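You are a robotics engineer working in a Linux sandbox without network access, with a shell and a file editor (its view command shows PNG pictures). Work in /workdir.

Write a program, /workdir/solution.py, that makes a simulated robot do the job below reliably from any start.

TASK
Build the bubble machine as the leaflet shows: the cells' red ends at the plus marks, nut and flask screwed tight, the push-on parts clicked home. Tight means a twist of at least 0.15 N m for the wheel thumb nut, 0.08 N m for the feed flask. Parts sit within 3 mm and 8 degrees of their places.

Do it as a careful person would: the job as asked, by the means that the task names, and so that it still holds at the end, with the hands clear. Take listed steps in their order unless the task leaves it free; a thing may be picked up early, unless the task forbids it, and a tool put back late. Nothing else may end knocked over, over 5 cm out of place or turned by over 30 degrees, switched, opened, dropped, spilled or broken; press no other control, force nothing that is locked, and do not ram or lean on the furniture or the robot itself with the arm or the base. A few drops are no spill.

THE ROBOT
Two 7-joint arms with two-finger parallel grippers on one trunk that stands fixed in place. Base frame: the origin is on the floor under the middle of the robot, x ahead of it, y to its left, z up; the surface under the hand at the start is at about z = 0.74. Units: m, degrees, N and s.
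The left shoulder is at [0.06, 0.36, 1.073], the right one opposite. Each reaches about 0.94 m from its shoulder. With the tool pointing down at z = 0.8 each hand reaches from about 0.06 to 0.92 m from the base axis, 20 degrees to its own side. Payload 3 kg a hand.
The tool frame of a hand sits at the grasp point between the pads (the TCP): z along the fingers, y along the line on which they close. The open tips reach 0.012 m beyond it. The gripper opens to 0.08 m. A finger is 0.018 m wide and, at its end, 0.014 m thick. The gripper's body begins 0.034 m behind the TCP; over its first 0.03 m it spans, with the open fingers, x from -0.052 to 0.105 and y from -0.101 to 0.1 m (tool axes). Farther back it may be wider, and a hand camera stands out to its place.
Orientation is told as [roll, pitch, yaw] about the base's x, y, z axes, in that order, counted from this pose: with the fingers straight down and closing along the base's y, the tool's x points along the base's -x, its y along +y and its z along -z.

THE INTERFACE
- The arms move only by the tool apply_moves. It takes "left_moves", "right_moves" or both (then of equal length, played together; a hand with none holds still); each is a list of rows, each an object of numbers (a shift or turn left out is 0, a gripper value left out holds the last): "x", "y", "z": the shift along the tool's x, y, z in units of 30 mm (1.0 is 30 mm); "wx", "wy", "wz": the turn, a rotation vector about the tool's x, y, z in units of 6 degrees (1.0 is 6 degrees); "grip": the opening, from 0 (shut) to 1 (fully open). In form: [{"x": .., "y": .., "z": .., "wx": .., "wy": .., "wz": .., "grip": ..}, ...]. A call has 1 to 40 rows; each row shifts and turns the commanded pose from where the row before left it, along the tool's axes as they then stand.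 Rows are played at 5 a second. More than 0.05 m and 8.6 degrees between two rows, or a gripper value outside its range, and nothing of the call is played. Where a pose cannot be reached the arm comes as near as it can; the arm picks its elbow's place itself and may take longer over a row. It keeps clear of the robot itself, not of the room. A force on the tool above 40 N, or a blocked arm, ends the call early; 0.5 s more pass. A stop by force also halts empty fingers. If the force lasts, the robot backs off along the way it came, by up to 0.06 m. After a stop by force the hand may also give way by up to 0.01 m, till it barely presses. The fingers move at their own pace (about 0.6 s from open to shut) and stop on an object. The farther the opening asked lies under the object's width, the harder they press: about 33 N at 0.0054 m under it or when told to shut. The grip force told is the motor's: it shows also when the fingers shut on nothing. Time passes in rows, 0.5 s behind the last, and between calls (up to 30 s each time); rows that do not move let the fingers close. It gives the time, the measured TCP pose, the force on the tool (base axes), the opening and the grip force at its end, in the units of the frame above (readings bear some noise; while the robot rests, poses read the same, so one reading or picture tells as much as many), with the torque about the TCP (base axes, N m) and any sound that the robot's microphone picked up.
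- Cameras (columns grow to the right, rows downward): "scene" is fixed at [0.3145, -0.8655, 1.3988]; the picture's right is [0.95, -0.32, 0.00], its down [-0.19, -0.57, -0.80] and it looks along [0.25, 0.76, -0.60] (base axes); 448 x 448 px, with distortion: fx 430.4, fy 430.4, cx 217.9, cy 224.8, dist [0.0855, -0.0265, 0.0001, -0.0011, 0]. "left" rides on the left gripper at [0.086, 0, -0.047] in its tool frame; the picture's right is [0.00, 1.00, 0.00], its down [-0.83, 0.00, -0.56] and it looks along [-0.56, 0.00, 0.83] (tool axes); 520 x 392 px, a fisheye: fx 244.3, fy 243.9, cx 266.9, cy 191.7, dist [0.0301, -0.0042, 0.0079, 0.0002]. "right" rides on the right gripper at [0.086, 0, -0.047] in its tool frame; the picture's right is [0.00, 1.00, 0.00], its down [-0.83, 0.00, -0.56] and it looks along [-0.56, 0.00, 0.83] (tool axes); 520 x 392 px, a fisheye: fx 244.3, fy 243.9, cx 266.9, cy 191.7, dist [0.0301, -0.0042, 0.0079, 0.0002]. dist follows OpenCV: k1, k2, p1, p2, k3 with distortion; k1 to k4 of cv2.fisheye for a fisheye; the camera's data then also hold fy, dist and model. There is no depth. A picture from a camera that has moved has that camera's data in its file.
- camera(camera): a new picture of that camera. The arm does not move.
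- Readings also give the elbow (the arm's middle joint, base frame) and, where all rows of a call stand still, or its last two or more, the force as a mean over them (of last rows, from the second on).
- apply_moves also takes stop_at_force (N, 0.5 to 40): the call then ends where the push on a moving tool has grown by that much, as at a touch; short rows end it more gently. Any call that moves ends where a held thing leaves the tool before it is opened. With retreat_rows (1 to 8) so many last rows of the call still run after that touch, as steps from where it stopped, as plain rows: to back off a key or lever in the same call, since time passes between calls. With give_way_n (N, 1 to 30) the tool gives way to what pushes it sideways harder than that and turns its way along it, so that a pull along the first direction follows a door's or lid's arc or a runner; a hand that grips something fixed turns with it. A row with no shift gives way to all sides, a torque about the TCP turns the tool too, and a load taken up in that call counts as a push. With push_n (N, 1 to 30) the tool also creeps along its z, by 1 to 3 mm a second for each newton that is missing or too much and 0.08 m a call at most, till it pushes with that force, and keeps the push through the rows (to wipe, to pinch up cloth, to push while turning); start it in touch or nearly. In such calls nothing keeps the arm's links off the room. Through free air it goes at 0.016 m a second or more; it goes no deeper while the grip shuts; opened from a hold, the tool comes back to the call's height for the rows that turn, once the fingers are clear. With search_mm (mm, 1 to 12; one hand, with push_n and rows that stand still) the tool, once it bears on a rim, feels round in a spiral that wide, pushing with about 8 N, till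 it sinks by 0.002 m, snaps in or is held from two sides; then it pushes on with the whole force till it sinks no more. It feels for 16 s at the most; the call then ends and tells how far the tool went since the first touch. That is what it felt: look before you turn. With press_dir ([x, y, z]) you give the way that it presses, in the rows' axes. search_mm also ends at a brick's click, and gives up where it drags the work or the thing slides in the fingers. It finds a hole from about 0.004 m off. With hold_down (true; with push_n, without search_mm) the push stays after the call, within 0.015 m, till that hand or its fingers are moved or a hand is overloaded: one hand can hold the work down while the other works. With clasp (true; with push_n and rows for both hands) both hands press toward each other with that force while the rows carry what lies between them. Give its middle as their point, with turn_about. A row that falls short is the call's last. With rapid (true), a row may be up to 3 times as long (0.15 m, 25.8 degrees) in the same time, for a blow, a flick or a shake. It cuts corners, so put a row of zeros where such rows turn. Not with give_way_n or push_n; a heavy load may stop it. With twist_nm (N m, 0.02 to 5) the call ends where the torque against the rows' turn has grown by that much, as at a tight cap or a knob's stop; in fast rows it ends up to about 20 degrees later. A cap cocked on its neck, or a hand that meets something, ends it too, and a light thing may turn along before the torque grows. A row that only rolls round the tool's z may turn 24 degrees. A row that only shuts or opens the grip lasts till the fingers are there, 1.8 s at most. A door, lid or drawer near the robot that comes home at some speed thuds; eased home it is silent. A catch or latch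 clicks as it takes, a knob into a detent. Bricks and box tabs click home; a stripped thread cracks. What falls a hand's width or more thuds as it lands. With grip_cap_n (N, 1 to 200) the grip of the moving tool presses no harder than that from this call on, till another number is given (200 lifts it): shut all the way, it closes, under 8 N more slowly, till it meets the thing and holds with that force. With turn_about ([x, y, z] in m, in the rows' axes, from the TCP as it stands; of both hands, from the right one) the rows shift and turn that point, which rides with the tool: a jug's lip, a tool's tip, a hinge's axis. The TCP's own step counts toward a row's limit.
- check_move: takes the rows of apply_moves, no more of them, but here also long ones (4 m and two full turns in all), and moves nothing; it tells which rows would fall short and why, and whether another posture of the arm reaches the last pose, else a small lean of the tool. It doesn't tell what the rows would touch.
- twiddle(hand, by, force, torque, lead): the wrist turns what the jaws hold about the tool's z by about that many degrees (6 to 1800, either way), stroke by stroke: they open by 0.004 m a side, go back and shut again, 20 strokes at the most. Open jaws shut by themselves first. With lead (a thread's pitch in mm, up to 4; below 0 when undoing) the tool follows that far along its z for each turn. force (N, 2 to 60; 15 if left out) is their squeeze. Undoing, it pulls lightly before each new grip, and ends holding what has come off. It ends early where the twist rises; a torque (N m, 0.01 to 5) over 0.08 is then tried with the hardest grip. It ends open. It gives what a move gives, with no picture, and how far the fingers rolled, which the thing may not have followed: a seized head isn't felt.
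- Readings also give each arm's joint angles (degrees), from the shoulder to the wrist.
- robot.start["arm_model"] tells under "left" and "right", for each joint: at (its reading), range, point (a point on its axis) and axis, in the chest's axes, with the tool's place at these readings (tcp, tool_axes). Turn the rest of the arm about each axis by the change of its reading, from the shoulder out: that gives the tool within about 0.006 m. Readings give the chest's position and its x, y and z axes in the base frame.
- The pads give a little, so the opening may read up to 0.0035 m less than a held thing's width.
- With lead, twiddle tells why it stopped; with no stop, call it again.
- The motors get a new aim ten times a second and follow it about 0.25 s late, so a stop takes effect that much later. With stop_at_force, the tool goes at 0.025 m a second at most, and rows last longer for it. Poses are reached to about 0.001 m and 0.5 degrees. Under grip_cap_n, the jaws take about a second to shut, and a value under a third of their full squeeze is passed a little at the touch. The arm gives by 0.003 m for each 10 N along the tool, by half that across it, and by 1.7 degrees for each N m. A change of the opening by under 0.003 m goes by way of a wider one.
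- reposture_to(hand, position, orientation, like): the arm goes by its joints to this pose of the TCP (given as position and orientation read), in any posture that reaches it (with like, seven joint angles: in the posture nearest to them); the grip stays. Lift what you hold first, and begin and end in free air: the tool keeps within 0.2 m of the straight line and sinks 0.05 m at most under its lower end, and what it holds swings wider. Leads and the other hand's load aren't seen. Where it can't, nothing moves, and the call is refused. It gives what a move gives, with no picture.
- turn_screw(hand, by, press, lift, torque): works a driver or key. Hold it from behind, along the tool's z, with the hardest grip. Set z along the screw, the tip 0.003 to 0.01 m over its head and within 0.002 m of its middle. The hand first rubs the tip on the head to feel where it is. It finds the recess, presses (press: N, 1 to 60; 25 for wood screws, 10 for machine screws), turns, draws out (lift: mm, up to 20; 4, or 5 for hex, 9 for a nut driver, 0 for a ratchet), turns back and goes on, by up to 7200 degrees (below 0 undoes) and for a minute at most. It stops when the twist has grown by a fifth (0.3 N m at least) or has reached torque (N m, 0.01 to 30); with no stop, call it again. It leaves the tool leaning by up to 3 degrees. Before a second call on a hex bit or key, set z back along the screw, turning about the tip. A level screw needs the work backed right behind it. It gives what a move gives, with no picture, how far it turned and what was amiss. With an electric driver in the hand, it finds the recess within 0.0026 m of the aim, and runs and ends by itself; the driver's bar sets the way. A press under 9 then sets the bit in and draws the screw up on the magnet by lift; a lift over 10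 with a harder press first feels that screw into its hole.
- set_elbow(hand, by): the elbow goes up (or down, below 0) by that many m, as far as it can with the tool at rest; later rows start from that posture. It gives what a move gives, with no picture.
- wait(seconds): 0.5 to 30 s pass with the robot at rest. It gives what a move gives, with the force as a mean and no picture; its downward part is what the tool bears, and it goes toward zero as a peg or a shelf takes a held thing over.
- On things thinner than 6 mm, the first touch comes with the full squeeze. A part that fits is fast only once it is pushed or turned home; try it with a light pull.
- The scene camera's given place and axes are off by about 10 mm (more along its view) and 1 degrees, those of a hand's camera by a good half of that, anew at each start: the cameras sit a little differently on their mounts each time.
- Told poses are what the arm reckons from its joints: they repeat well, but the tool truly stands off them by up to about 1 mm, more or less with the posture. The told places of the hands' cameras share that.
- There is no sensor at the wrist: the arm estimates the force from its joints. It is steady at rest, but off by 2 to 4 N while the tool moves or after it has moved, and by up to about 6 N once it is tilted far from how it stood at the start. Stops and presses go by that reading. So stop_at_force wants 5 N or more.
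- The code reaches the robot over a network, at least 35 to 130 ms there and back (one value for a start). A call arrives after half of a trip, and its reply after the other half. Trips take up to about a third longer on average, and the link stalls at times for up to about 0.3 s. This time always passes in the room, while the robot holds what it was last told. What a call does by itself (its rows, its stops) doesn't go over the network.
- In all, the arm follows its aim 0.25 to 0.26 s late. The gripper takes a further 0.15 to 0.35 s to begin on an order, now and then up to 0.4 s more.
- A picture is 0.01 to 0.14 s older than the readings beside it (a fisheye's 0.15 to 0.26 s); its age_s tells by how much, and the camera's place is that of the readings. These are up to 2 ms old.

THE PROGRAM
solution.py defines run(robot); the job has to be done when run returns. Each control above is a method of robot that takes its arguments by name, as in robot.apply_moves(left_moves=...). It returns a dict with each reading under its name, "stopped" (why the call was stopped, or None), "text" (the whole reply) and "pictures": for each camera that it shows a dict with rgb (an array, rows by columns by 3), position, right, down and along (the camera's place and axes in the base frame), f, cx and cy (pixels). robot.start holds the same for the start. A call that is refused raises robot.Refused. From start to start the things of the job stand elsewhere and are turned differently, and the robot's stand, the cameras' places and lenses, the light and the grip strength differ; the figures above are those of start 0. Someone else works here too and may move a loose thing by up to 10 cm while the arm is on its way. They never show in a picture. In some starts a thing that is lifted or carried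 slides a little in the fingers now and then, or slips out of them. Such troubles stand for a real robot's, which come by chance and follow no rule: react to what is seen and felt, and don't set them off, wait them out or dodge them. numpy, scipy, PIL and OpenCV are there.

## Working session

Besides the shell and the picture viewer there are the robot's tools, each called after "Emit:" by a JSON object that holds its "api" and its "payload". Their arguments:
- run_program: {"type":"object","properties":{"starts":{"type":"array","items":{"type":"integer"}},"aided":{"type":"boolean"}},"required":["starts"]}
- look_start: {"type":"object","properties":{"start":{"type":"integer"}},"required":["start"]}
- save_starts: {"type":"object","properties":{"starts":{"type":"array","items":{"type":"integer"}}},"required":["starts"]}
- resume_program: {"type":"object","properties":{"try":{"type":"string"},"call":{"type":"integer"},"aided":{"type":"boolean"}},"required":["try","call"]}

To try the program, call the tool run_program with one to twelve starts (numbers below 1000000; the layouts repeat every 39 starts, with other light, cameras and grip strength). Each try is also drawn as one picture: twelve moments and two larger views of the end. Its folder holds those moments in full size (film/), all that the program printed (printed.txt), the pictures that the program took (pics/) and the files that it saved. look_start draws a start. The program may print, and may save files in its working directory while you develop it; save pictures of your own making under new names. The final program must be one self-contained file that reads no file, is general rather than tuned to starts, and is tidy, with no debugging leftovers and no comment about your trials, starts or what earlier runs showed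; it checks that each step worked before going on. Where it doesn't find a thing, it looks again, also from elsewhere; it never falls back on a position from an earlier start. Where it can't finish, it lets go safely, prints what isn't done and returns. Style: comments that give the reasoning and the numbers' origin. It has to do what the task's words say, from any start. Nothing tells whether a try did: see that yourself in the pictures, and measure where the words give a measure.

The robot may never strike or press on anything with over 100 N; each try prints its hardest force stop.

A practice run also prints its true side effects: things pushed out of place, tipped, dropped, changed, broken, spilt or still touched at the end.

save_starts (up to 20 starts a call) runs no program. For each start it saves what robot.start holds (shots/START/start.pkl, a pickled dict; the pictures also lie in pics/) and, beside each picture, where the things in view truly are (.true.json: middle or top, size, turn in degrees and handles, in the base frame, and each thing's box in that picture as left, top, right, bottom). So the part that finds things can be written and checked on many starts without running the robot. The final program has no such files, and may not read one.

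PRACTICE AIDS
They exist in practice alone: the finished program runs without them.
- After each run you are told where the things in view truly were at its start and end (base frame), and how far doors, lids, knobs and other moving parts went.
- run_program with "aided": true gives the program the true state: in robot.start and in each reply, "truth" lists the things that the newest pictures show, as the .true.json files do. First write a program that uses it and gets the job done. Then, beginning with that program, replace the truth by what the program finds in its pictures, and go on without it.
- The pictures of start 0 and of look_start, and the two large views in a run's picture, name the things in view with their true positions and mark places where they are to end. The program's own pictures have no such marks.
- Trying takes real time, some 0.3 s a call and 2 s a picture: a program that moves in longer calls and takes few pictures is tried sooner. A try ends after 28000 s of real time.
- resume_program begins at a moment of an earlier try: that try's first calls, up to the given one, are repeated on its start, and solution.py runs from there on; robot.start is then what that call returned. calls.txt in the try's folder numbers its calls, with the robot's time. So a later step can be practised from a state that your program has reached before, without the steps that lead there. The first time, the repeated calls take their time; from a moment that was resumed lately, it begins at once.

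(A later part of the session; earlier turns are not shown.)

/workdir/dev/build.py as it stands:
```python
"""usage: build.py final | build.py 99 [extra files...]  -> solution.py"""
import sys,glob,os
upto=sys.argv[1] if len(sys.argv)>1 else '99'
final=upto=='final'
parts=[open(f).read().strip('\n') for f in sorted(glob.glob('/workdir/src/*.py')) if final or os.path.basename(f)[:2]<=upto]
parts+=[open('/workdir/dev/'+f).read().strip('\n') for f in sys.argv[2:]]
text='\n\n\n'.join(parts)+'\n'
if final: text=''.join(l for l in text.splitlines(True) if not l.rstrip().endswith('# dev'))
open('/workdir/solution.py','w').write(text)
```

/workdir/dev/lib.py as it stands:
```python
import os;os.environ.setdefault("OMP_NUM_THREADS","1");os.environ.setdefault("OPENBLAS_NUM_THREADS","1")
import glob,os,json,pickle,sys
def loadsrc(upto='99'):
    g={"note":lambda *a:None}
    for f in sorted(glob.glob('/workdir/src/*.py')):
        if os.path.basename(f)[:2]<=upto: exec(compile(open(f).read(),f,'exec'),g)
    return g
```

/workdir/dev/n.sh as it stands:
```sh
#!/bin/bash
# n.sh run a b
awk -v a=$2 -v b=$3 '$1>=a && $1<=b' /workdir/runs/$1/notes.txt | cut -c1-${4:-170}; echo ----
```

```bash
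cd /workdir; cat src/00_head* src/10_geo* src/37_kinds* src/45_fit*
```

```text
"""Builds the bubble machine as its leaflet shows, with two arms that each carry a camera.

All things are modelled as boxes and turned pieces. A part is found by its paint, and measured by fitting the edges of
its model to pictures of the hand cameras, which are first calibrated on the machine's base.

Each step of the leaflet is then planned from where things lie at that time. The part is looked at, gripped, measured in
the fingers over its seat, slid home by feel, clicked in or screwed tight, and looked at again. A part that lies badly
or in the way is first set down elsewhere, and one that has been moved or dropped is looked for.

Poses are 4 x 4 matrices in the robot's base frame. Lengths are in m and angles in degrees, unless told otherwise.
"""

import collections
import contextlib
import dataclasses
import functools
import itertools
import math

import cv2
import numpy as np
from scipy.ndimage import gaussian_filter
from scipy.spatial import KDTree
from scipy.spatial.transform import Rotation
# ---------------------------------------------------------------- geometry

MM = 0.001
UP = np.array([0.0, 0.0, 1.0])
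HAND_DOWN = np.diag([-1.0, 1.0, -1.0])      # the tool's axes at roll = pitch = yaw = 0


def frame(at=(0, 0, 0), axes=None):
    """A pose as a 4 x 4 matrix."""
    pose = np.eye(4)
    pose[:3, 3] = at
    if axes is not None:
        pose[:3, :3] = axes
    return pose


def turn(axis, degrees):
    """The rotation by so many degrees about "x", "y" or "z"."""
    i = "xyz".index(axis)
    j, k = (i + 1) % 3, (i + 2) % 3
    c, s = math.cos(math.radians(degrees)), math.sin(math.radians(degrees))
    matrix = np.eye(3)
    matrix[j, j], matrix[j, k], matrix[k, j], matrix[k, k] = c, -s, s, c
    return matrix


def upright(x, y, z, yaw=0.0):
    """A pose that is turned only about the vertical."""
    return frame((x, y, z), turn("z", yaw))


def inverse(pose):
    return frame(-pose[:3, :3].T @ pose[:3, 3], pose[:3, :3].T)


def carry(pose, points):
    """Points given in the frame of a pose, told in the frame outside it."""
    return np.asarray(points) @ pose[:3, :3].T + pose[:3, 3]


def shifted(pose, by):
    return frame(pose[:3, 3] + by, pose[:3, :3])


def raised(pose, height):
    return shifted(pose, height * UP)


def nudge(step):
    """The pose for six numbers: a shift and a rotation vector."""
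    return frame(step[:3], Rotation.from_rotvec(step[3:6]).as_matrix())


def twist_of(pose):
    """The six numbers for a pose: the reverse of nudge."""
    return np.r_[pose[:3, 3], Rotation.from_matrix(pose[:3, :3]).as_rotvec()]


def gap(a, b):
    """How far two poses are apart: metres and degrees."""
    cosine = (np.trace(a[:3, :3].T @ b[:3, :3]) - 1) / 2
    return float(np.linalg.norm(a[:3, 3] - b[:3, 3])), math.degrees(math.acos(min(1.0, max(-1.0, cosine))))


def yaw_of(pose):
    return math.degrees(math.atan2(pose[1, 0], pose[0, 0]))


def lean_of(pose):
    """The angle between a pose's z and the vertical: 0 for an upright part, 180 for a hand that points down."""
    return math.degrees(math.acos(min(1.0, max(-1.0, pose[2, 2]))))


def wrap(degrees, period=360.0):
    """An angle brought to within half a period of zero."""
    return (degrees + period / 2) % period - period / 2


def unit(vectors):
    vectors = np.asarray(vectors, float)
    return vectors / np.maximum(np.linalg.norm(vectors, axis=-1, keepdims=True), 1e-12)
# ---------------------------------------------------------------- the parts and the leaflet's steps

@dataclasses.dataclass(frozen=True)
class Kind:
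    """What the robot knows of one sort of part. Lengths are in mm, in the part's frame."""

    name: str
    paint: str                  # the paint to look for first
    repeat: int                 # it looks and fits the same after this turn about its z; 0 for a round part
    rests: tuple                # the ways it may lie, from the one it is mounted in to the farthest from that
    grip: tuple = (0, 0, 0)     # where the TCP goes to mount it
    width: float = 0.0          # what the fingers then close on
    depth: float = 0.0          # how far it slides home from where it may first touch the machine
    across: tuple = (0,)        # the yaws of the tool that suit the grip, apart from the part's own repeats
    snaps: bool = False         # whether it is a push-on part that clicks home
    lead: float = 0.0           # how far a screwed part sinks in one turn,
    torque: float = 0.0         # and the N m to tighten it with: a third more than the task asks
    squeeze: float = 30.0       # N: just under the gripper's full force, and half of that for foam


# A way to lie is the lean of a part's z and its roll about that; the odd ones follow from the shapes' hulls.
UPRIGHT, ON_SIDE, ON_FLANK, ON_END, UPSIDE_DOWN = (0, 0), (90, 0), (90, 90), (90, 180), (180, 0)
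# The fingertips reach 12 mm beyond the TCP, so each grip is high enough for them to clear what lies below.
KINDS = {
    "cell": Kind("battery cell", "green", 0, (ON_SIDE, UPRIGHT), (-6.5, 0, 25), 13.6, 11.5, (0, 180)),
    "knob": Kind("speed knob", "black", 0, (UPRIGHT, ON_SIDE, UPSIDE_DOWN), (0, 0, 15), 22, 11.5, snaps=True),
    "cover": Kind("battery cover", "white", 180, (UPRIGHT, ON_END, ON_FLANK, UPSIDE_DOWN), (0, 0, 16), 31.6, 14,
                  snaps=True),
    "gearbox": Kind("wheel gearbox", "yellow", 180, (UPRIGHT, ON_SIDE, ON_FLANK, (107, 0)), (0, 0, 59), 18, 11,
                    (0, 30, 60, 90, 120, 150)),
    "motor": Kind("fan motor", "steel", 0, (UPRIGHT, ON_SIDE), (0, 0, 26), 24, 11.5, snaps=True),
    "fan": Kind("fan", "orange", 72, (UPRIGHT, (129, 20)), (0, 0, 25.5), 15.4, 12, (0, 18, 36, 54), snaps=True),
    "dish": Kind("drip dish", "blue", 0, (UPRIGHT, ON_SIDE, UPSIDE_DOWN), (0, 0, 24), 52, 5.5),
    "duct": Kind("air duct", "teal", 0, (UPRIGHT, ON_SIDE, UPSIDE_DOWN), (0, 0, 50), 57, 50, snaps=True),
    "wick": Kind("foam wick", "olive", 0, (UPRIGHT, ON_SIDE), (0, 0, 48), 26, 9.5, squeeze=15),
    "hub": Kind("wheel hub", "white", 60, (UPRIGHT, UPSIDE_DOWN), (0, 0, 19), 21.8, 33),
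    "wand": Kind("bubble wand", "pink", 360, (UPRIGHT, ON_END, (90, 101), (90, -101), (169, 0)), (2, 0, 14), 14, 13,
                 (0, 180)),
    "nut": Kind("wheel thumb nut", "red", 0, (UPRIGHT, UPSIDE_DOWN), (0, 0, 17.5), 27, 15, lead=1, torque=0.2),
    "arm": Kind("feed arm", "grey", 360, (UPRIGHT, ON_END, (90, 96), (90, -96), UPSIDE_DOWN), (0, 0, 14.5), 17.8, 12,
                (0, 180), snaps=True),
    "flask": Kind("feed flask", "sky", 0, (UPRIGHT, ON_SIDE, UPSIDE_DOWN), (0, 0, 50), 34, 12, lead=3, torque=0.11),
    "stand": Kind("flask stand", "wood", 90, (UPRIGHT,)),
    "rack": Kind("cell rack", "wood", 180, (UPRIGHT,)),
}


def tipped(way):
    """The turn that makes an upright part lie one way."""
    return frame(axes=turn("y", way[0]) @ turn("z", way[1]))


def resting(kind, way, x, y, yaw):
    """The pose of a thing that touches the table lying one way, with its middle over x, y."""
    shape, pose = SHAPES[kind], tipped(way)
    middle = carry(pose, shape.middle)
    lowest = carry(pose, shape.crease_points)[:, 2].min() if way[0] else 0
    return upright(x, y, TABLE_Z, yaw) @ shifted(pose, -np.array([middle[0], middle[1], lowest]))


def resting_poses(kind, ways, x, y):
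    """All the poses that it may have there, 12 degrees apart."""
    return [resting(kind, way, x, y, yaw) for way in ways
            for yaw in range(0, 360 if way[0] % 180 else KINDS[kind].repeat or 1, 12)]


def end_over_end(kind, pose):
    """A pose turned over about the part's middle."""
    middle = SHAPES[kind].middle
    return pose @ frame(middle, turn("x", 180)) @ frame(-middle)


def settled(kind, pose):
    """A fitted pose without what pictures can't tell: a lean of a few degrees, a mm of height, a round part's roll."""
    lean, shape = lean_of(pose), SHAPES[kind]
    if kind == "wick" and lean > 96:                # both of its ends are alike
        return settled(kind, end_over_end(kind, pose))
    if lean > 174:
        return end_over_end(kind, settled(kind, end_over_end(kind, pose)))
    middle, bearing = carry(pose, shape.middle), math.degrees(math.atan2(pose[1, 2], pose[0, 2]))
    if lean < 6:
        level = frame(middle, turn("z", yaw_of(pose))) @ frame(-shape.middle)
        return level if level[2, 3] > TABLE_Z + 2.5 * MM else upright(*level[:2, 3], TABLE_Z, yaw_of(pose))
    if kind == "cell" and abs(lean - 90) < 3 and middle[2] < TABLE_Z + 16 * MM:
        level = resting(kind, ON_SIDE, *middle[:2], bearing)
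        return raised(level, RACK_TOP * MM if middle[2] - level[2, 3] > RACK_TOP / 2 * MM else 0)
    if not KINDS[kind].repeat:
        pose = frame(middle, turn("z", bearing) @ turn("y", lean)) @ frame(-shape.middle)
    return raised(pose, max(0, TABLE_Z - carry(pose, shape.crease_points)[:, 2].min()))


def misfit(kind, pose, seat):
    """How a part's middle lies from its place at a seat, in mm, and by how many degrees it is turned from it."""
    middle, repeat, local = SHAPES[kind].middle, KINDS[kind].repeat, inverse(seat) @ pose
    return ((carry(pose, middle) - carry(seat, middle)) / MM,
            math.hypot(lean_of(local), wrap(yaw_of(local), repeat) if repeat else 0))


def mounting_plan():
    """The leaflet's steps in their order: the sort of part, what it goes on, and the seats there that take one each."""
    def seat(x, y, z, yaw=0.0):
        return upright(x * MM, y * MM, z * MM, yaw)

    # A cell's z points to its red end, and the plus marks are at the post's side.
    return [("cell", "base", [seat(x - 25, CELL_ROW, DECK + 7) @ tipped(ON_SIDE) for x in CELLS_AT]),
            ("knob", "base", [seat(KNOB_AT, CELL_ROW, DECK)]),
            ("cover", "base", [seat(np.mean(CELLS_AT), CELL_ROW, DECK)]),
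            ("gearbox", "base", [seat(GEARBOX_AT, WHEEL_ROW, DECK)]),
            ("motor", "base", [seat(MOTOR_AT, WHEEL_ROW, DECK)]),
            ("fan", "base", [seat(MOTOR_AT, WHEEL_ROW, DECK + 26)]),
            ("dish", "base", [seat(DISH_AT, WHEEL_ROW, DECK)]),
            ("duct", "base", [seat(MOTOR_AT, WHEEL_ROW, DECK)]),
            ("wick", "dish", [seat(0, 0, 4)]),
            ("hub", "gearbox", [seat(0, 0, 58)]),
            ("wand", "hub", [seat(0, 0, 3.5, 60 * k) @ seat(PIN_CIRCLE, 0, 0) for k in range(6)]),
            ("nut", "hub", [seat(0, 0, 18)]),
            ("arm", "base", [seat(POST_AT, WHEEL_ROW, 92, 180)]),
            ("flask", "arm", [seat(CUP_AT, 0, 4)])]
# ---------------------------------------------------------------- matching and fitting

FLAT = (0, 1, 5)            # the freedoms of a thing that lies on the table: x, y and yaw
ALL_SIX = (0, 1, 2, 3, 4, 5)


class Patch:
    """A level square of the scene as one view shows it, on a grid that all views share."""

    def __init__(self, view, middle, cells, step, hiding=()):
        line = np.arange(-cells, cells + 1) * step
        self.points = middle + np.stack([*np.meshgrid(line, line, indexing="ij"), np.zeros((len(line),) * 2)], axis=-1)
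        self.eye, self.rays = view.eye, unit(self.points - view.eye)
        pixels = view.project(self.points)
        self.tones = view.sample(pixels, view.tones)
        self.depth, owner, *_ = (values.reshape(pixels.shape[:2] + values.shape[1:]) for values in
                                 cast_scene([view.gripper, *hiding], self.eye, self.rays.reshape(-1, 3)))
        self.depth[owner < 0] = np.inf
        self.seen = view.shows(pixels) & (owner != 0)
        self.table = likeness(self.tones, "table")


def match(views, shape, poses, span, hiding=()):
    """Slides each of some poses over the table by up to span and returns the best (score, pose).

    The score is the share of the outline's inside that has the shape's paints, less what shows bare table there and
    what spills over into a rim around it: near 1 for a true find, under a half for a false one.
    """
    step = max(1.2 * MM, shape.radius / 28)
    middle = np.mean([carry(pose, shape.middle) for pose in poses], axis=0)
    height = max(np.ptp(carry(pose, shape.crease_points)[:, 2]) for pose in poses)
    slide, paints = math.ceil(span / step), sorted(set(shape.paints) - {"mirror"})
    codes = np.array([paints.index(paint) if paint in paints else -1 for paint in shape.paints] + [-1])
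    gains = np.zeros((len(poses), 2 * slide + 1, 2 * slide + 1))
    areas, whole = np.zeros_like(gains), np.zeros(len(poses))
    for view in views:
        slant = min(2.0, np.linalg.norm((middle - view.eye)[:2]) / abs(view.eye[2] - middle[2]))
        patch = Patch(view, middle, math.ceil((shape.radius + 0.6 * height * slant) / step) + 4 + slide, step, hiding)
        inner = (slice(slide, -slide or None),) * 2
        likes = [likeness(patch.tones, paint) for paint in paints]
        own = np.max(likes, axis=0)
        layers = np.dstack([*(0.7 * like + 0.3 * own - patch.table for like in likes), -own, np.ones_like(own)])
        layers = (layers * patch.seen[..., None]).astype(np.float32)
        rays = patch.rays[inner]
        for i, pose in enumerate(poses):
            depth, piece, _ = shape.cast(pose, patch.eye, rays.reshape(-1, 3))
            code = codes[piece].reshape(rays.shape[:2])
            away = cv2.distanceTransform((piece < 0).reshape(code.shape).astype(np.uint8), cv2.DIST_L2, 3)
            whole[i] = max(whole[i], (code >= 0).sum())
            code[depth.reshape(code.shape) > patch.depth[inner] + MM] = -1
            masks = [*(code == k for k in range(len(paints))), (away > 1.5) & (away < 4), code >= 0]
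            sums = [cv2.matchTemplate(layers[..., k], mask.astype(np.float32), cv2.TM_CCORR)
                    for k, mask in enumerate(masks)]
            gains[i] += sum(sums[:-1])
            areas[i] += sums[-1]
    # Less than half an outline seen, in all the views together, is too little to go by.
    scores = gains / np.maximum(areas, 0.5 * whole[:, None, None] + 1)
    i, x, y = np.unravel_index(scores.argmax(), scores.shape)
    return float(scores[i, x, y]), shifted(poses[i], np.array([x - slide, y - slide, 0]) * step)


def slopes(function, count, step=1e-6):
    """The derivatives of a function of so many numbers at zero, as columns, and its value there."""
    value = function(np.zeros(count))
    return np.column_stack([(function(step * way) - value) / step for way in np.eye(count)]), value


def robust_step(jacobian, misses, trust, reach, stiffness, offset):
    """The least-squares step that ignores stray edges; stiffness and offset describe what was known before."""
    step = np.zeros(jacobian.shape[1])
    for scale in (1, 1, 0.7, 0.7, 0.5, 0.5):
        weight = trust / (1 + ((misses + jacobian @ step) / max(0.6, scale * reach / 2)) ** 2) ** 2
        normal = jacobian.T @ (jacobian * weight[:, None]) + np.diag(stiffness ** 2)
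        step = -np.linalg.solve(normal, jacobian.T @ (weight * misses) + stiffness ** 2 * offset)
    return step


def fit(views, shape, pose, free=FLAT, others=(), reaches=(5, 3, 2, 2), axes=None, doubt=(0.02, 0.3)):
    """Moves a pose till the shape's edges lie on those in the views. Returns it and the share of edges that agree.

    It shifts along and turns about the chosen ones of the given axes (else the room's), through the shape's middle.
    doubt is how far the first pose may be off, in m and rad.
    """
    pivot = frame(carry(pose, shape.middle), axes)
    local, free, total = inverse(pivot) @ pose, list(free), np.zeros(len(free))
    stiffness = np.broadcast_to(1 / np.array(doubt, float).reshape(2, -1), (2, 3)).ravel()[free]

    def moved(step):
        six = np.zeros(6)
        six[free] = total + step
        return pivot @ nudge(six) @ local

    for turn_number, reach in enumerate(reaches):
        pose = moved(0)
        if turn_number % 2 == 0:
            edges = [Edges(view, shape, pose, others) for view in views]
        for edge in edges:
            edge.search(pose, reach)
        # The errors of neighbouring edges go together: at best they count as ten readings of half a pixel.
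        trust = np.concatenate([edge.trust for edge in edges])
        trust *= 40 / max(40, trust.sum())
        jacobian, misses = slopes(lambda step: np.concatenate([edge.misses(moved(step)) for edge in edges]), len(free))
        total += robust_step(jacobian, misses, trust, reach, stiffness, total)
    pose = moved(0)
    return pose, agreement(edges, pose)


def hits(edges, pose, plain=False):
    """For the edges between two colours, or for all: whether each was found within a pixel of where it belongs."""
    return np.concatenate([((abs(e.misses(pose)) < 1) & (e.trust > 0.15))[~e.plain | plain] for e in edges])


def agreement(edges, pose):
    """The share of the edges between two colours that were found."""
    found = hits(edges, pose)
    return float(found.sum() / max(len(found), 20))


def evidence(views, shape, pose, others=()):
    """How much the views speak for a pose as against others of the same shape, with all its edges.

    Two in three true edges are found, and one in five false ones, so an edge counts by how far it is from between.
    """
    edges = [Edges(view, shape, pose, others) for view in views]
    for edge in edges:
        edge.search(pose, 2)
    return float((hits(edges, pose, plain=True) - 0.42).sum())
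```

```bash
cd /workdir; cat dev/drops.py; cat dev/rec.py | head -150; for r in 93 101 102 103 104 109 110; do echo == $r; grep -E "SKIP|TROUBLE|UNMOUNT|DROP|drop|NO ERRAND" runs/015_start$r/notes.txt | cut -c1-140; done
```

```text
DEV.update(drop=0.35,undo=False,salt=3)
import pickle as _pk
import random as _rnd
DEV=dict(drop=0.0,undo=False,armed=None,dropped=set(),undone=set())
class Recorder:
    """development only: logs every call and reply"""
    def __init__(s,robot):
        s._r=robot;s.Refused=robot.Refused;s.start=robot.start;s._f=open('log.pkl','wb');s._put('start',{},robot.start)
        DEV['rng']=_rnd.Random(str(robot.start['left_position'])+str(robot.start['pictures']['left']['f'])+str(DEV.get('salt')));DEV['aided']='truth' in robot.start;DEV['mode']=DEV['rng'].randrange(12)
    def _put(s,name,kw,r):
        r=dict(r)
        if r.get('pictures'): r['pictures']={c:{k:v for k,v in p.items() if k!='rgb'} for c,p in r['pictures'].items()}
        _pk.dump((name,kw,r),s._f);s._f.flush()
    def __getattr__(s,name):
        def call(**kw):
            a=DEV['armed'];hit=False
            if a and a[0].part is not a[2]: a=DEV['armed']=None
            if a and name=='apply_moves' and a[0].side+'_moves' in kw and 'push_n' not in kw:
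                key=a[0].side+'_moves';rows=[dict(r) for r in kw[key]];i=a[1];a[1]-=len(rows)
                if i<len(rows):
                    i=min(i,30);rows=(rows[:i+5]+[{} for _ in range(9)])[:i+9];rows[i]['grip']=min(1,(a[0].width+7)/80);rows[i+2]['grip']=0.
                    kw=dict(kw,**{key:rows});kw.pop('stop_at_force',None) if i==0 else 0;DEV['armed']=None;hit=True;DEV['dropped'].add(a[2])
            r=getattr(s._r,name)(**kw);Recorder.n=getattr(Recorder,"n",0)+1
            if hit and r['stopped'] and a[0].side+'_grasp_force' in r and abs(r[a[0].side+'_gripper_width']*1000-a[0].width)<1: hit=False
            if hit: r['text']+='\n(dev) the held thing left the tool';note('DROP',a[2].kind,np.array(r[a[0].side+'_position'])*1000)
            s._put(name,kw,r)
            if name=='camera': DEV['truth']=r.get('truth',[])
            return r
        return call
def arm_drop(hand):
    if hand.part not in DEV['dropped'] and DEV['rng'].random()<DEV['drop']: DEV['armed']=[hand,DEV['rng'].randrange(3,42),hand.part]
def hub_truth(hand):
    if not DEV['aided']: return ''
    hand.robot.camera(camera='scene');T={t['name']:t for t in DEV['truth']}
    return 'hub %s'%wrap(T['wheel hub']['yaw']-T['machine base']['yaw'],60) if 'wheel hub' in T and 'machine base' in T else 'hub ?'
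def dev_undo(part):
    if DEV['undo'] and part not in DEV['undone'] and DEV['mode']%4==['nut','flask'].index(part.kind): DEV['undone'].add(part);return 5
    return 1
def dev_skip(bench,step):
    kind,parent,seats=step;note('SKIP',kind)
    if not DEV['drop'] or kind in ('dish','gearbox','hub','arm'): return False
    part=min((p for p in bench.parts if p.kind==kind and p.loose),key=lambda p:p.pose is not None);n=min(seats)
    part.parent,part.number=parent,n;bench.place(part,parent.pose@seats[n]);return True
def dev_end(f):
    if DEV['undo']: f.straighten_wheel()
def _fmt(x):
    if isinstance(x,(float,np.floating)): return '%.2f'%x
    if isinstance(x,tuple): return ' '.join(map(_fmt,x))
    if isinstance(x,np.ndarray): return '['+' '.join('%.1f'%v if abs(x).max()>1.2 or len(x)!=3 else '%.2f'%v for v in x.ravel())+']'
    return str(x)
_NOTES=[]
def note(*a):
    if not _NOTES: _NOTES.append(open('notes.txt','w'))
    _NOTES[0].write('%3d '%getattr(Recorder,'n',0)+' '.join(map(_fmt,a))+'\n');_NOTES[0].flush()
def extra(r): return ' | '.join(l for l in r['text'].split('\n') if l and not l.startswith(('left_','right_','clock','chest')) and 'joints allow' not in l)
NAMES=dict(cell='battery cell',hub='wheel hub',wand='bubble wand')
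def dev_truth(kind,point):
    ts=[t for t in DEV.get('truth',[]) if t['name']==KINDS[kind].name]
    t=min(ts,key=lambda t:np.linalg.norm(np.array(t['centre'])-point),default=None)
    return None if t is None else dict(centre=np.array(t['centre']),tilt=t['tilt'],yaw=t['yaw'])
_look=Hand.look
def _look2(s):
    v=_look(s);v.n=Recorder.n;return v
Hand.look=_look2
def dev_state(bench): return [(t.kind,t.pose,t.last_seen,None if t.parent is None else t.parent.kind,t.number) for t in (bench.base,bench.leaflet,*bench.parts)]
def dev_dump(what,**kw):
    with open('state.pkl','ab') as f: _pk.dump((what,Recorder.n,kw),f)
def dev_finds(bench,thing,views,spot,finds):
    t=dev_truth(thing.kind,spot);O=bench.bodies([thing]);F=sorted(((evidence(views,thing.shape,p,O),m,p) for m,p in finds if m>.4),key=lambda f:-f[0])
    dev_dump('identify',state=dev_state(bench),index=bench.parts.index(thing),views=[v.n for v in views],spot=spot,truth=t,finds=finds)
    seen=[]
    for e,m,p in F:
        if all(np.dot(p[:3,2],q[:3,2])<.95 for q in seen) and len(seen)<3: seen.append(p);note('    find',thing.kind,e,m,carry(p,thing.shape.middle)/MM,lean_of(p))
    if t: note('    truth',t['centre']/MM,t['tilt'],t['yaw'])
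_choose=Fitter.choose_errand
def _choose2(s,*a,**k):
    dev_dump('choose',state=dev_state(s.bench),top=(s.bench.top,s.bench.inside) if not DEV.get('top') else None,failures=list(s.bench.failures));DEV['top']=1
    return _choose(s,*a,**k)
Fitter.choose_errand=_choose2
== 93
 65 DROP cell [576.4 -23.6 812.4]
 65 TROUBLE the battery cell slipped out of the fingers
113 DROP gearbox [682.1 378.1 842.1]
113 TROUBLE the wheel gearbox slipped out of the fingers
181 DROP knob [579.3 93.9 820.2]
181 TROUBLE the speed knob slipped out of the fingers
272 NO ERRAND knob
323 NO ERRAND knob
374 NO ERRAND knob
374 SKIP knob
380 TROUBLE the battery cover isn't where it was
473 TROUBLE the battery cover wouldn't go home
509 DROP flask [791.0 176.5 851.5]
509 TROUBLE the feed flask slipped out of the fingers
550 DROP arm [758.6 -263.7 802.2]
550 TROUBLE the feed arm slipped out of the fingers
611 DROP motor [639.9 96.9 820.9]
611 TROUBLE the fan motor slipped out of the fingers
734 DROP hub [649.2 10.5 874.6]
734 TROUBLE the wheel hub slipped out of the fingers
793 DROP wand [611.0 -254.1 779.5]
793 TROUBLE the bubble wand slipped out of the fingers
843 DROP wand [679.0 -7.8 888.9]
843 TROUBLE the bubble wand slipped out of the fingers
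== 101
156 DROP cover [429.8 0.7 820.8]
156 TROUBLE the battery cover slipped out of the fingers
204 DROP wick [610.4 234.6 862.6]
204 TROUBLE the foam wick slipped out of the fingers
294 DROP gearbox [602.2 102.0 868.8]
294 TROUBLE the wheel gearbox slipped out of the fingers
369 DROP motor [630.5 227.5 831.9]
369 TROUBLE the fan motor slipped out of the fingers
566 DROP wand [571.2 -46.7 851.6]
566 TROUBLE the bubble wand slipped out of the fingers
613 DROP wand [430.4 -237.3 779.3]
613 TROUBLE the bubble wand slipped out of the fingers
665 DROP wand [507.5 -16.6 853.9]
665 TROUBLE the bubble wand slipped out of the fingers
744 UNMOUNT wand
768 TROUBLE the fingers met something on their way down to the bubble wand
== 102
101 DROP cell [693.6 439.3 754.5]
101 TROUBLE the battery cell slipped out of the fingers
168 DROP wick [640.0 -404.0 801.4]
168 TROUBLE the foam wick slipped out of the fingers
212 TROUBLE the bubble wand isn't where it was
425 DROP wand [543.9 77.5 843.3]
425 TROUBLE the bubble wand slipped out of the fingers
477 DROP wand [548.8 -86.4 890.2]
477 TROUBLE the bubble wand slipped out of the fingers
522 DROP wand [669.8 -109.3 779.5]
522 TROUBLE the bubble wand slipped out of the fingers
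687 DROP flask [545.7 19.3 925.0]
687 TROUBLE the feed flask slipped out of the fingers
763 NO ERRAND flask
815 NO ERRAND flask
865 NO ERRAND flask
865 SKIP flask
== 103
346 DROP wand [626.6 117.5 861.8]
346 TROUBLE the bubble wand slipped out of the fingers
414 DROP wand [657.7 106.5 835.6]
414 TROUBLE the bubble wand slipped out of the fingers
493 UNMOUNT wand
539 UNMOUNT wand
616 UNMOUNT wand
639 TROUBLE the fingers met something on their way down to the bubble wand
689 UNMOUNT wand
714 DROP wand [693.5 302.0 795.6]
714 TROUBLE the bubble wand slipped out of the fingers
739 TROUBLE the fingers met something on their way down to the bubble wand
764 TROUBLE the fingers met something on their way down to the bubble wand
790 TROUBLE the fingers met something on their way down to the bubble wand
792 SKIP wand
823 UNMOUNT wand
898 UNMOUNT wand
942 UNMOUNT wand
964 TROUBLE the fingers met something on their way down to the bubble wand
1043 UNMOUNT wand
1112 TROUBLE the fingers met something on their way down to the bubble wand
1137 TROUBLE the fingers met something on their way down to the bubble wand
1169 SKIP wand
1173 TROUBLE the bubble wand isn't where it was
1191 NO ERRAND wand
1207 NO ERRAND wand
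1232 TROUBLE the bubble wand isn't where it was
1256 TROUBLE the fingers met something on their way down to the bubble wand
1258 SKIP wand
1292 TROUBLE the wheel thumb nut slipped out of the fingers
1324 NO ERRAND nut
1395 NO ERRAND nut
1449 NO ERRAND nut
1449 SKIP nut
== 104
 69 DROP cell [691.5 -19.3 786.0]
 69 TROUBLE the battery cell slipped out of the fingers
150 DROP knob [636.9 17.4 810.5]
150 TROUBLE the speed knob slipped out of the fingers
368 DROP arm [669.4 -698.8 770.8]
368 TROUBLE the feed arm slipped out of the fingers
469 DROP dish [710.7 -144.5 874.5]
469 TROUBLE the drip dish slipped out of the fingers
584 DROP wick [597.8 64.1 766.3]
584 TROUBLE the foam wick slipped out of the fingers
630 TROUBLE the wheel hub slipped out of the fingers
696 DROP wand [651.2 -381.6 791.0]
696 TROUBLE the bubble wand slipped out of the fingers
724 DROP wand [643.1 -252.8 779.1]
724 TROUBLE the bubble wand slipped out of the fingers
775 DROP wand [761.7 -84.3 833.4]
775 TROUBLE the bubble wand slipped out of the fingers
835 DROP wand [757.9 -16.4 879.2]
835 TROUBLE the bubble wand slipped out of the fingers
882 UNMOUNT wand
905 TROUBLE the fingers met something on their way down to the bubble wand
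989 UNMOUNT wand
1058 TROUBLE the bubble wand wouldn't go home
1094 UNMOUNT wand
1129 TROUBLE the fingers met something on their way down to the bubble wand
1131 SKIP wand
1208 TROUBLE the bubble wand slipped out of the fingers
1269 UNMOUNT wand
1348 UNMOUNT wand
1426 UNMOUNT wand
1505 UNMOUNT wand
1537 SKIP wand
1646 UNMOUNT wand
1695 UNMOUNT wand
1722 TROUBLE the bubble wand slipped out of the fingers
1805 UNMOUNT wand
1885 UNMOUNT wand
1963 UNMOUNT wand
1963 SKIP wand
1963 NO ERRAND wand
1996 DROP wand [761.2 -85.2 834.3]
1996 TROUBLE the bubble wand slipped out of the fingers
2077 UNMOUNT wand
2093 NO ERRAND wand
2109 NO ERRAND wand
2109 SKIP wand
2157 TROUBLE the feed arm slipped out of the fingers
2205 DROP flask [584.3 -14.9 815.3]
2205 TROUBLE the feed flask slipped out of the fingers
== 109
151 DROP cover [555.8 -36.9 804.0]
151 TROUBLE the battery cover slipped out of the fingers
208 DROP gearbox [528.4 142.1 834.6]
208 TROUBLE the wheel gearbox slipped out of the fingers
266 NO ERRAND gearbox
307 NO ERRAND gearbox
348 NO ERRAND gearbox
348 SKIP gearbox
== 110
 80 TROUBLE the drip dish isn't where it was
112 DROP cell [528.7 -183.7 818.2]
112 TROUBLE the battery cell slipped out of the fingers
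176 DROP knob [597.2 -107.8 820.0]
176 TROUBLE the speed knob slipped out of the fingers
310 DROP flask [699.6 -463.1 807.9]
310 TROUBLE the feed flask slipped out of the fingers
404 DROP gearbox [601.1 -115.4 855.2]
404 TROUBLE the wheel gearbox slipped out of the fingers
497 NO ERRAND gearbox
558 NO ERRAND gearbox
558 SKIP gearbox
```

```bash
cd /workdir; python dev/build.py final; bash dev/n.sh 015_start101 640 900 190; cat runs/015_start101/printed.txt | tail
```

```text
640   grip 13.70 [24.5] [0.3 0.1 -0.1 -1.7 -1.7 2.0]
645   base 0.95 [0.7 0.7 0.5 -0.3 -0.4 -3.7]
645   hold 0.89 0.02 -0.15 [0.0 -0.0 -0.0 0.1 -0.8 5.1] 13.70
645   parent hub 42.54 0.59 [-0.1 0.3 -0.0 0.0 -0.0 23.9] -175.84
647     [0.33 0.45 -1.12] [0.5 0.5 5.2] 
651   base 0.92 [0.2 0.1 -0.0 0.0 0.1 0.9]
651   parent hub 149.28 0.68 [-0.3 0.5 -0.0 -0.0 0.0 10.6] -175.23
651   seated wand 0.81 [0.03 0.09 -0.69] 0.29
651 wand mount left 5.69 11.19 36 19 [351.4 -332.8 754.0] [507.2 -17.8 835.6] 0.00 0.00 14 0.00 0.00
656   hover 0.86 [0.75 0.95 0.00] 0.32
659   grip 13.70 [25.0] [0.2 -0.2 -0.6 -0.0 -5.2 -2.7]
664   base 0.89 [-0.5 -0.6 0.1 0.2 0.1 2.5]
664   hold 0.85 -0.52 0.21 [-0.2 -0.1 -0.1 -0.2 -0.5 12.7] 13.70
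664   parent hub 33.90 0.58 [-0.1 -0.7 -0.0 -0.0 0.0 -9.7] -175.78
665 DROP wand [507.5 -16.6 853.9]
665 TROUBLE the bubble wand slipped out of the fingers
676   locate wand 0.89 [485.7 -7.7 827.7]
685     find wand 188.94 0.84 [485.8 -7.6 827.2] 0.00
685     find wand 64.90 0.55 [487.5 -8.1 820.7] 162.06
685     find wand 14.12 0.49 [485.0 -9.5 826.3] 24.15
685     truth [485.0 -7.0 828.0] 4 156.00
685 wand RELAY right 5.00 7.35 56 48 [472.5 -1.5 823.3] [546.1 -304.4 756.2] 7.50 8.50 34 16.00 0.00
689   hover 0.71 [0.64 -0.11 0.00] 0.22
692   grip 33.10 [25.2] [-0.2 -0.0 -0.1 -0.1 5.2 0.8]
696   hold 0.97 -0.43 2.84 [-0.8 0.0 0.3 0.8 49.6 -8.6] 33.10
697   set down [0.1 0.1 -2.6]
705   locate wand 0.78 [570.2 -362.7 746.9]
717     find wand 371.26 0.83 [538.7 -314.8 757.1] 18.12
717     find wand -237.22 0.71 [569.4 -363.6 746.9] 180.00
717     truth [570.0 -363.0 750.0] 4 0.00
717 wand mount right 0.39 6.29 36 19 [529.0 -333.6 771.4] [507.4 -16.9 835.8] 18.12 0.01 14 0.00 0.00
721   hover 0.93 [0.53 -0.41 0.00] 0.29
724   grip 13.70 [25.2] [-0.6 0.4 -0.1 -0.9 -0.1 -1.7]
729   base 0.92 [-0.2 1.5 0.2 -0.2 -0.2 -2.2]
729   hold 0.72 -0.07 -0.01 [-0.3 -0.0 -0.0 -0.1 -0.5 0.2] 13.70
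729   parent hub -227.00 0.09 [-0.3 0.3 -0.0 -0.0 0.0 126.8] -168.52
731     [-0.1 0.4 -3.0] [2.1 -0.5 1.0] 
735   base 0.88 [0.3 -0.3 0.1 -0.1 -0.1 0.2]
735   parent hub -240.16 0.10 [0.2 -0.2 0.0 -0.0 0.0 7.5] -175.36
735   seated wand 0.09 [-0.09 -0.05 0.01] 0.32
744   seated wand 0.08 [0.08 0.19 -0.13] 1.89
744 UNMOUNT wand
750   locate wand 0.85 [482.1 -316.0 746.9]
762     find wand 156.58 0.83 [481.9 -314.2 749.5] 0.00
762     find wand -176.00 0.76 [482.4 -314.9 746.9] 180.00
762     truth [482.0 -314.0 750.0] 4 121.00
762 wand mount right 0.50 6.29 36 19 [494.5 -335.3 756.6] [508.7 -16.9 836.0] 0.00 0.01 14 0.00 0.00
766   hover 0.65 [0.24 -0.51 0.00] 0.19
768 TROUBLE the fingers met something on their way down to the bubble wand
776   locate wand 0.79 [482.5 -315.2 746.9]
788     find wand 56.90 0.81 [481.3 -314.7 746.9] 0.00
788     find wand -193.74 0.73 [481.7 -315.3 746.9] 180.00
788     truth [481.0 -314.0 750.0] 4 121.00
788 wand mount right 5.50 6.29 36 19 [493.9 -335.8 754.0] [508.7 -16.9 836.0] 0.00 0.01 14 0.00 0.00
792   hover 0.73 [-0.35 0.94 0.00] 0.03
795   grip 13.70 [24.6] [-0.4 -0.1 -2.4 0.0 -1.7 3.1]
800   base 0.68 [-0.3 0.2 -0.1 0.0 -0.0 -0.7]
800   hold 0.36 1.13 -2.44 [1.1 -0.2 2.2 -0.0 -42.6 -8.0] 13.70
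800   parent hub -248.94 0.06 [-0.2 0.6 -0.0 -0.0 0.0 142.3] -167.63
802     [-0.1 0.3 -2.5] [0.90 0.30 0.80] 
806   base 0.89 [0.1 -0.0 0.1 0.1 0.0 0.4]
806   parent hub 131.46 0.66 [-0.6 0.8 -0.0 0.0 -0.0 -8.2] -176.25
806   seated wand 0.73 [-0.3 -0.1 -2.8] 0.58
809   base 0.92 [1.4 -1.1 -0.2 0.0 0.3 0.5]
809   parent hub 202.32 0.66 [1.3 -0.4 -0.0 -0.0 -0.0 -0.8] -176.30
810 wheel 6.70 hub 4.0
815   turned  [-0.30 -0.90 0.30] 5.30
820   base 0.95 [-0.1 -0.2 0.1 -0.0 -0.2 -0.9]
820   parent hub 201.48 0.71 [-0.2 0.4 -0.0 0.0 -0.0 -11.3] 176.35
821 wheel -0.65 hub -4.0
821 nut mount right 0.29 1.19 49 41 [686.7 -334.8 757.5] [537.8 -31.5 853.9] 0.00 0.01 27 0.00 0.00
825   hover 0.96 [0.03 0.34 0.00] 0.00
828   grip 27.00 [24.8] [0.1 -0.3 -0.7 0.0 0.0 3.5]
833   base 0.88 [-0.4 -0.1 -0.5 0.3 0.3 0.9]
833   hold 0.95 -0.29 0.06 [0.1 -0.0 -0.2 -0.0 -0.9 -0.0] 27.00
833   parent hub 114.98 0.73 [0.3 -0.4 -0.0 0.0 -0.0 2.9] 176.52
835     [0.6 0.5 6.4] [0.80 0.00 -0.50] stopped in row 6 (right hand): the force on the tool changed by as much as was asked; the commanded pose now l
837   twiddle 2320.00 [0.2 0.5 4.2] [1.6 0.3 0.7] 42.20 fingers rolled: 1060.0 | strokes: 7 hub -2.0
839   twiddle 2320.00 [-0.7 -1.3 2.8] [1.4 1.1 0.4] 41.80 fingers rolled: 900.0 | strokes: 6 hub 1.0
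841   twiddle 2320.00 [-1.0 -1.8 2.7] [1.1 1.3 -1.1] 41.80 fingers rolled: 209.0 | strokes: 4 | stopped: the twist at the wrist rose to the torque asked for hub 2.0
845   base 0.90 [0.5 0.7 0.4 -0.3 -0.3 -0.2]
845   parent hub 141.16 0.75 [0.2 0.3 0.0 0.0 -0.0 98.2] -177.85
845   seated nut 0.76 [0.25 -0.16 -0.42] 0.31
845 arm mount right 1.02 2.47 39.80 31.80 [615.0 -628.9 754.5] [543.2 -159.1 846.8] 0.00 0.01 17.80 0.00 0.00
849   hover 0.78 [0.36 0.15 0.00] 0.96
852   grip 17.90 [24.3] [0.2 -0.4 0.3 -5.2 -5.2 0.6]
857   base 0.90 [-0.6 -0.1 0.0 0.1 0.1 -0.9]
857   hold 0.73 -0.50 1.03 [-0.2 0.1 -0.1 0.4 0.9 1.8] 17.90
859     [-0.7 0.1 -1.2] [2.1 0.8 1.3] heard: snap | stopped in row 6 (right hand): the force on the tool changed by as much as was asked; the comman
863   base 0.91 [0.0 0.2 0.0 -0.1 -0.0 -3.6]
863   seated arm 0.89 [-0.55 -0.42 -0.79] 0.96
863 flask mount right 0.34 0.28 56 48 [750.0 -600.0 790.0] [541.4 -106.6 886.4] 0.00 0.00 34 0.00 0.00
867   hover 0.88 [-0.18 1.13 0.00] 0.00
870   grip 33.10 [24.5] [-0.5 -0.1 -0.1 1.7 0.0 2.5]
874   base 0.80 [0.2 -0.9 -0.1 -0.0 0.1 4.6]
874   hold 0.82 -0.41 -0.88 [-0.5 -0.1 -0.3 0.1 -1.8 -0.1] 33.10
874   parent arm 92.02 0.92 [-0.8 0.5 -0.0 0.0 0.0 7.0] -179.60
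876     [0.5 0.3 3.5] [0.10 0.90 0.10] stopped in row 6 (right hand): the force on the tool changed by as much as was asked; the commanded pose now l
878   twiddle 419.98 [0.21 0.95 -0.00] [1.20 0.00 -0.10] 51.30 fingers rolled: 502.0 | strokes: 5 | stopped: the twist at the wrist rose to the torque asked for hub 2.0
883   base 0.93 [0.3 -0.6 -0.4 0.0 -0.1 -2.0]
883   parent arm 92.78 0.91 [1.0 -0.4 0.0 0.0 0.0 -1.2] -179.67
883   seated flask 0.95 [0.06 0.08 -1.01] 0.12
886   elbow right -0.19 -0.04 0.54
----
the battery cover slipped out of the fingers; trying again
the foam wick slipped out of the fingers; trying again
the wheel gearbox slipped out of the fingers; trying again
the fan motor slipped out of the fingers; trying again
the bubble wand slipped out of the fingers; trying again
the bubble wand slipped out of the fingers; trying again
the bubble wand slipped out of the fingers; trying again
the bubble wand doesn't sit right
the fingers met something on their way down to the bubble wand; trying again
The bubble machine is built.
```

```bash
cd /workdir; bash dev/n.sh 015_start103 330 560 190; cat dev/mont.py dev/replay.py dev/pick.py
```

```text
331     [0.74 -0.26 -0.75] [0.2 -2.6 4.1] 
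335   base 0.99 [0.1 -0.2 0.1 -0.0 -0.0 0.0]
335   parent hub 101.08 0.80 [0.3 0.3 -0.0 0.0 -0.0 10.0] -178.80
335   seated wand 0.78 [-0.12 0.08 -1.17] 0.37
335 wand mount left 0.56 3.06 36 28 [480.8 -56.3 754.0] [626.7 118.0 835.8] 0.00 0.01 14 0.00 0.00
340   hover 0.91 [-0.08 -0.47 0.00] 0.01
343   grip 13.80 [26.7] [-0.1 -0.4 0.2 3.5 1.7 0.3]
346 DROP wand [626.6 117.5 861.8]
346 TROUBLE the bubble wand slipped out of the fingers
354   locate wand 0.80 [623.6 142.0 831.5]
363     find wand 342.34 0.75 [623.5 141.7 831.0] 12.18
363     find wand 7.32 0.58 [623.3 139.8 825.4] 156.69
363     find wand -86.54 0.47 [623.0 141.0 826.8] 151.12
363     truth [623.0 142.0 831.0] 12 98.00
363 wand mount right 4.58 3.21 36 28 [627.3 119.3 842.8] [626.7 118.0 835.8] 12.18 0.01 14 0.00 0.00
365   elbow left 0.13 0.07 0.37
368   hover 0.84 [-0.29 0.55 0.00] 0.18
371   grip 13.80 [26.7] [-0.3 0.5 0.2 0.9 -1.6 -2.3]
376   base 0.93 [1.1 -0.1 -0.0 -0.2 0.6 0.3]
376   hold 0.83 -0.55 -0.12 [-0.7 0.1 -0.0 0.3 -3.2 5.8] 13.80
376   parent hub 22.90 0.64 [0.1 0.4 -0.0 0.0 0.0 6.6] -178.42
378     [0.3 0.2 -1.5] [-0.9 -0.9 4.3] 
382   base 0.88 [-0.4 -0.0 -0.0 0.0 -0.2 -0.4]
382   parent hub 137.46 0.81 [-1.9 -0.0 0.0 0.0 0.0 24.6] -177.01
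382   seated wand 0.81 [0.39 0.73 -1.10] 2.52
382 wand mount right 0.44 6.13 36 19 [540.6 -232.3 754.0] [605.2 60.0 835.8] 0.00 0.03 14 0.00 0.00
386   hover 0.89 [-0.33 -0.49 0.00] 0.55
389   grip 13.60 [26.9] [-0.2 0.3 -0.4 1.7 0.0 1.0]
394   base 0.87 [-1.0 -0.9 -0.2 0.2 -0.2 -1.1]
394   hold 0.89 0.13 0.05 [0.2 -0.1 0.1 0.1 1.0 3.0] 13.60
394   parent hub 35.32 0.74 [-0.5 -0.9 -0.0 -0.0 0.0 31.8] -175.18
396     [0.46 -0.00 -0.70] [-0.2 -0.6 4.3] 
400   base 0.86 [-0.2 -0.0 -0.2 -0.0 -0.1 1.6]
400   parent hub 48.96 0.68 [0.9 -1.0 -0.0 0.0 -0.0 10.6] -174.58
400   seated wand 0.82 [0.00 0.19 -1.04] 0.27
400 wand mount right 0.34 6.31 36 19 [545.4 -330.0 754.0] [657.2 106.5 835.4] 0.00 0.01 14 0.00 0.00
404   hover 0.93 [0.56 0.01 0.00] 0.12
407   grip 13.80 [27.1] [-0.4 -0.2 0.0 -1.7 0.0 -3.2]
412   base 0.88 [-0.3 0.0 -0.5 0.0 -0.1 0.9]
412   hold 0.96 2.81 3.58 [-0.5 0.0 1.3 -0.0 62.5 2.2] 13.60
412   parent hub 57.46 0.57 [-0.5 0.7 0.0 -0.0 0.0 -1.7] -174.68
414 DROP wand [657.7 106.5 835.6]
414 TROUBLE the bubble wand slipped out of the fingers
425   locate wand 0.80 [673.3 121.9 828.0]
434     find wand 142.54 0.84 [673.5 121.7 827.3] 0.00
434     find wand 65.86 0.55 [672.4 120.8 821.7] 162.35
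434     find wand -67.66 0.43 [665.8 121.5 816.1] 116.12
434     truth [674.0 122.0 828.0] 4 43.00
434 wand RELAY left 4.38 6.92 56 48 [686.1 133.4 823.3] [778.6 278.2 756.0] 0.00 16.00 34 16.00 0.00
438   hover 0.71 [-0.16 -0.35 0.00] 1.70
441   grip 32.80 [26.7] [-0.0 -0.3 -0.4 -3.5 -1.7 0.7]
445   hold 0.87 0.05 3.57 [-1.5 -0.5 1.0 1.5 62.2 33.2] 32.80
446   set down [0.2 -0.4 -1.7]
454   locate wand 0.84 [713.6 283.5 746.9]
464   elbow left -0.10 -0.05 0.20
466     find wand 434.26 0.83 [764.3 286.2 746.9] 0.00
466     find wand -42.76 0.53 [713.6 282.4 743.1] 168.94
466     truth [714.0 284.0 747.0] 0 88.00
466 wand mount left 0.40 6.15 36 19 [743.1 298.6 754.0] [663.8 73.0 834.9] 0.00 0.01 14 0.00 0.00
470   hover 0.91 [0.28 -0.37 0.00] 0.06
473   grip 13.60 [26.3] [-0.6 -0.4 -0.2 0.0 -3.5 2.4]
478   base 0.95 [1.0 0.5 0.5 0.1 0.1 -5.1]
478   hold 0.88 -0.56 -0.16 [-0.4 -0.1 -0.1 0.2 -4.3 -3.1] 13.80
478   parent hub -208.94 0.07 [-0.2 0.0 0.0 -0.0 0.0 -14.5] -175.51
480     [0.1 0.5 -3.3] [2.1 -2.0 2.2] 
484   base 0.90 [-0.2 0.0 0.1 -0.0 0.0 0.3]
484   parent hub -228.22 0.06 [-0.2 -0.8 -0.0 0.0 -0.0 1.5] -174.59
484   seated wand 0.04 [-0.02 0.18 -0.73] 2.96
493   seated wand 0.05 [-0.4 0.2 5.1] 1.06
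493 UNMOUNT wand
499   locate wand 0.79 [705.0 63.1 746.9]
509     find wand 420.18 0.80 [709.3 67.6 756.8] 19.96
509     find wand 268.74 0.66 [705.5 67.1 746.9] 160.04
509     find wand -208.40 0.56 [705.8 67.0 756.0] 141.78
509     truth [709.0 68.0 757.0] 20 -30.00
509 wand mount right 0.49 6.38 36 19 [560.7 -169.6 754.0] [599.8 93.0 835.5] 0.00 0.02 14 0.00 0.00
511   elbow left 0.18 0.05 0.55
515   hover 0.93 [0.14 0.42 0.00] 0.18
518   grip 13.60 [27.3] [-0.4 0.4 -0.2 -0.0 -1.7 -1.7]
523   base 0.92 [-1.0 1.6 0.4 -0.2 -0.3 3.4]
523   hold 0.96 0.18 -0.40 [-0.0 -0.2 0.1 -0.2 -4.1 -4.9] 13.60
523   parent hub -208.18 0.10 [-1.6 0.4 -0.0 0.0 -0.0 -39.4] -176.93
525     [0.2 -0.3 -3.0] [0.5 -0.2 1.6] 
529   base 0.92 [-0.2 -0.3 0.2 -0.2 -0.0 -0.2]
529   parent hub -215.92 0.09 [0.5 1.3 -0.0 0.0 -0.0 -141.0] 177.25
529   seated wand 0.07 [-0.1 -0.0 4.4] 4.19
539   seated wand 0.09 [-0.6 -0.7 -1.3] 3.17
539 UNMOUNT wand
545   locate wand 0.76 [715.1 284.5 746.9]
555   elbow left -0.13 -0.06 0.52
557     find wand 400.68 0.83 [713.7 283.3 746.9] 0.00
557     find wand -36.18 0.53 [713.7 282.3 743.0] 168.45
557     truth [714.0 284.0 747.0] 0 88.00
557 wand RELAY left 7.19 7.06 56 48 [727.1 60.3 757.0] [621.6 359.6 758.6] 5.48 23.00 34 8.00 0.00
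----
"""mont.py out cols file... : montage"""
import sys,cv2,numpy as np
out,cols,*fs=sys.argv[1:];cols=int(cols)
ims=[]
for f in fs:
    im=cv2.imread(f);im=cv2.resize(im,(520,392))
    cv2.putText(im,f.split('runs/')[-1].replace('/pics',''),(4,16),0,.55,(0,255,255),2);ims.append(im)
while len(ims)%cols: ims.append(np.zeros_like(ims[0]))
cv2.imwrite(out,np.vstack([np.hstack(ims[i:i+cols]) for i in range(0,len(ims),cols)]))
"""replay.py run [run...]: runs the run's own solution.py against its log, and keeps every fit in fits.pkl"""
from lib import *
import numpy as np,cv2
cv2.setNumThreads(1)
def readlog(run):
    out=[];f=open(f'/workdir/runs/{run}/log.pkl','rb')
    while True:
        try: out.append(pickle.load(f))
        except EOFError: break
    return out
import functools
@functools.cache
def picfiles(run):
    out={};lg=readlog(run)
    for c in ('left','right','scene'):
        out.update(zip([(n,c) for n,l in enumerate(lg) if c in (l[2].get('pictures') or {})],sorted(glob.glob(f'/workdir/runs/{run}/pics/*_{c}.png'),key=lambda f:int(os.path.basename(f).split('_')[0]))))
    return out
class End(BaseException): pass
class Replay:
    class Refused(Exception): pass
    def __init__(s,run):
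        s.run=run;s.log=readlog(run);s.n=0;s.start=s.reply(0)
    def reply(s,n):
        r=dict(s.log[n][2])
        if r.get('pictures'):
            r['pictures']={c:dict(p,rgb=cv2.imread(picfiles(s.run)[n,c])[:,:,::-1].copy(),n=n,side=c) for c,p in r['pictures'].items()}
        return r
    def __getattr__(s,name):
        def call(**kw):
            s.n+=1
            if s.n>=len(s.log) or s.log[s.n][0]!=name: raise End(f'{s.n} {name}')
            return s.reply(s.n)
        return call
def replay(run):
    g={};exec(compile(open(f'/workdir/runs/{run}/solution.py').read(),'solution.py','exec'),g)
    R=Replay(run);g['Recorder']=lambda r:r;g['note']=lambda *a:None;out=[];fit=g['fit'];init=g['View'].__init__
    def vinit(s,p,*a): init(s,p,*a);s.n=p['n'];s.side=p['side']
    g['View'].__init__=vinit;names={id(v):k for k,v in g['SHAPES'].items()}
    def myfit(views,shape,pose,*a,**k):
        r=fit(views,shape,pose,*a,**k);others=k.get('others',a[1] if len(a)>1 else ())
        out.append(dict(n=R.n,by=sys._getframe(1).f_code.co_name,views=[(v.n,v.side,v.tool,v.opening,v.lens.error) for v in views],kind=names[id(shape)],pose=pose,result=r,others=[(names[id(s)],p) for s,p in others]));return r
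    g['fit']=myfit
    try: g['run'](R)
    except BaseException as e: print('ended',R.n,repr(e))
    pickle.dump(out,open(f'/workdir/runs/{run}/fits.pkl','wb'))
if __name__=='__main__':
    for r in sys.argv[1:]: replay(r)
"""pick.py batch what : list the picture taken at the last 'seated <what>' note of each run"""
import sys,glob,os,re
from replay import readlog
batch,what=sys.argv[1:3]
for d in sorted(glob.glob(f'/workdir/runs/{batch}_*')):
    lg=readlog(os.path.basename(d));cams=[i for i,c in enumerate(lg) if c[0]=='camera']
    pics=sorted(f for f in glob.glob(d+'/pics/*.png') if not os.path.basename(f).startswith('000'))
    n=[int(l.split()[0]) for l in open(d+'/notes.txt') if 'seated '+what in l][-1]
    assert len(cams)==len(pics),(len(cams),len(pics))
    print(pics[cams.index(n)])
```

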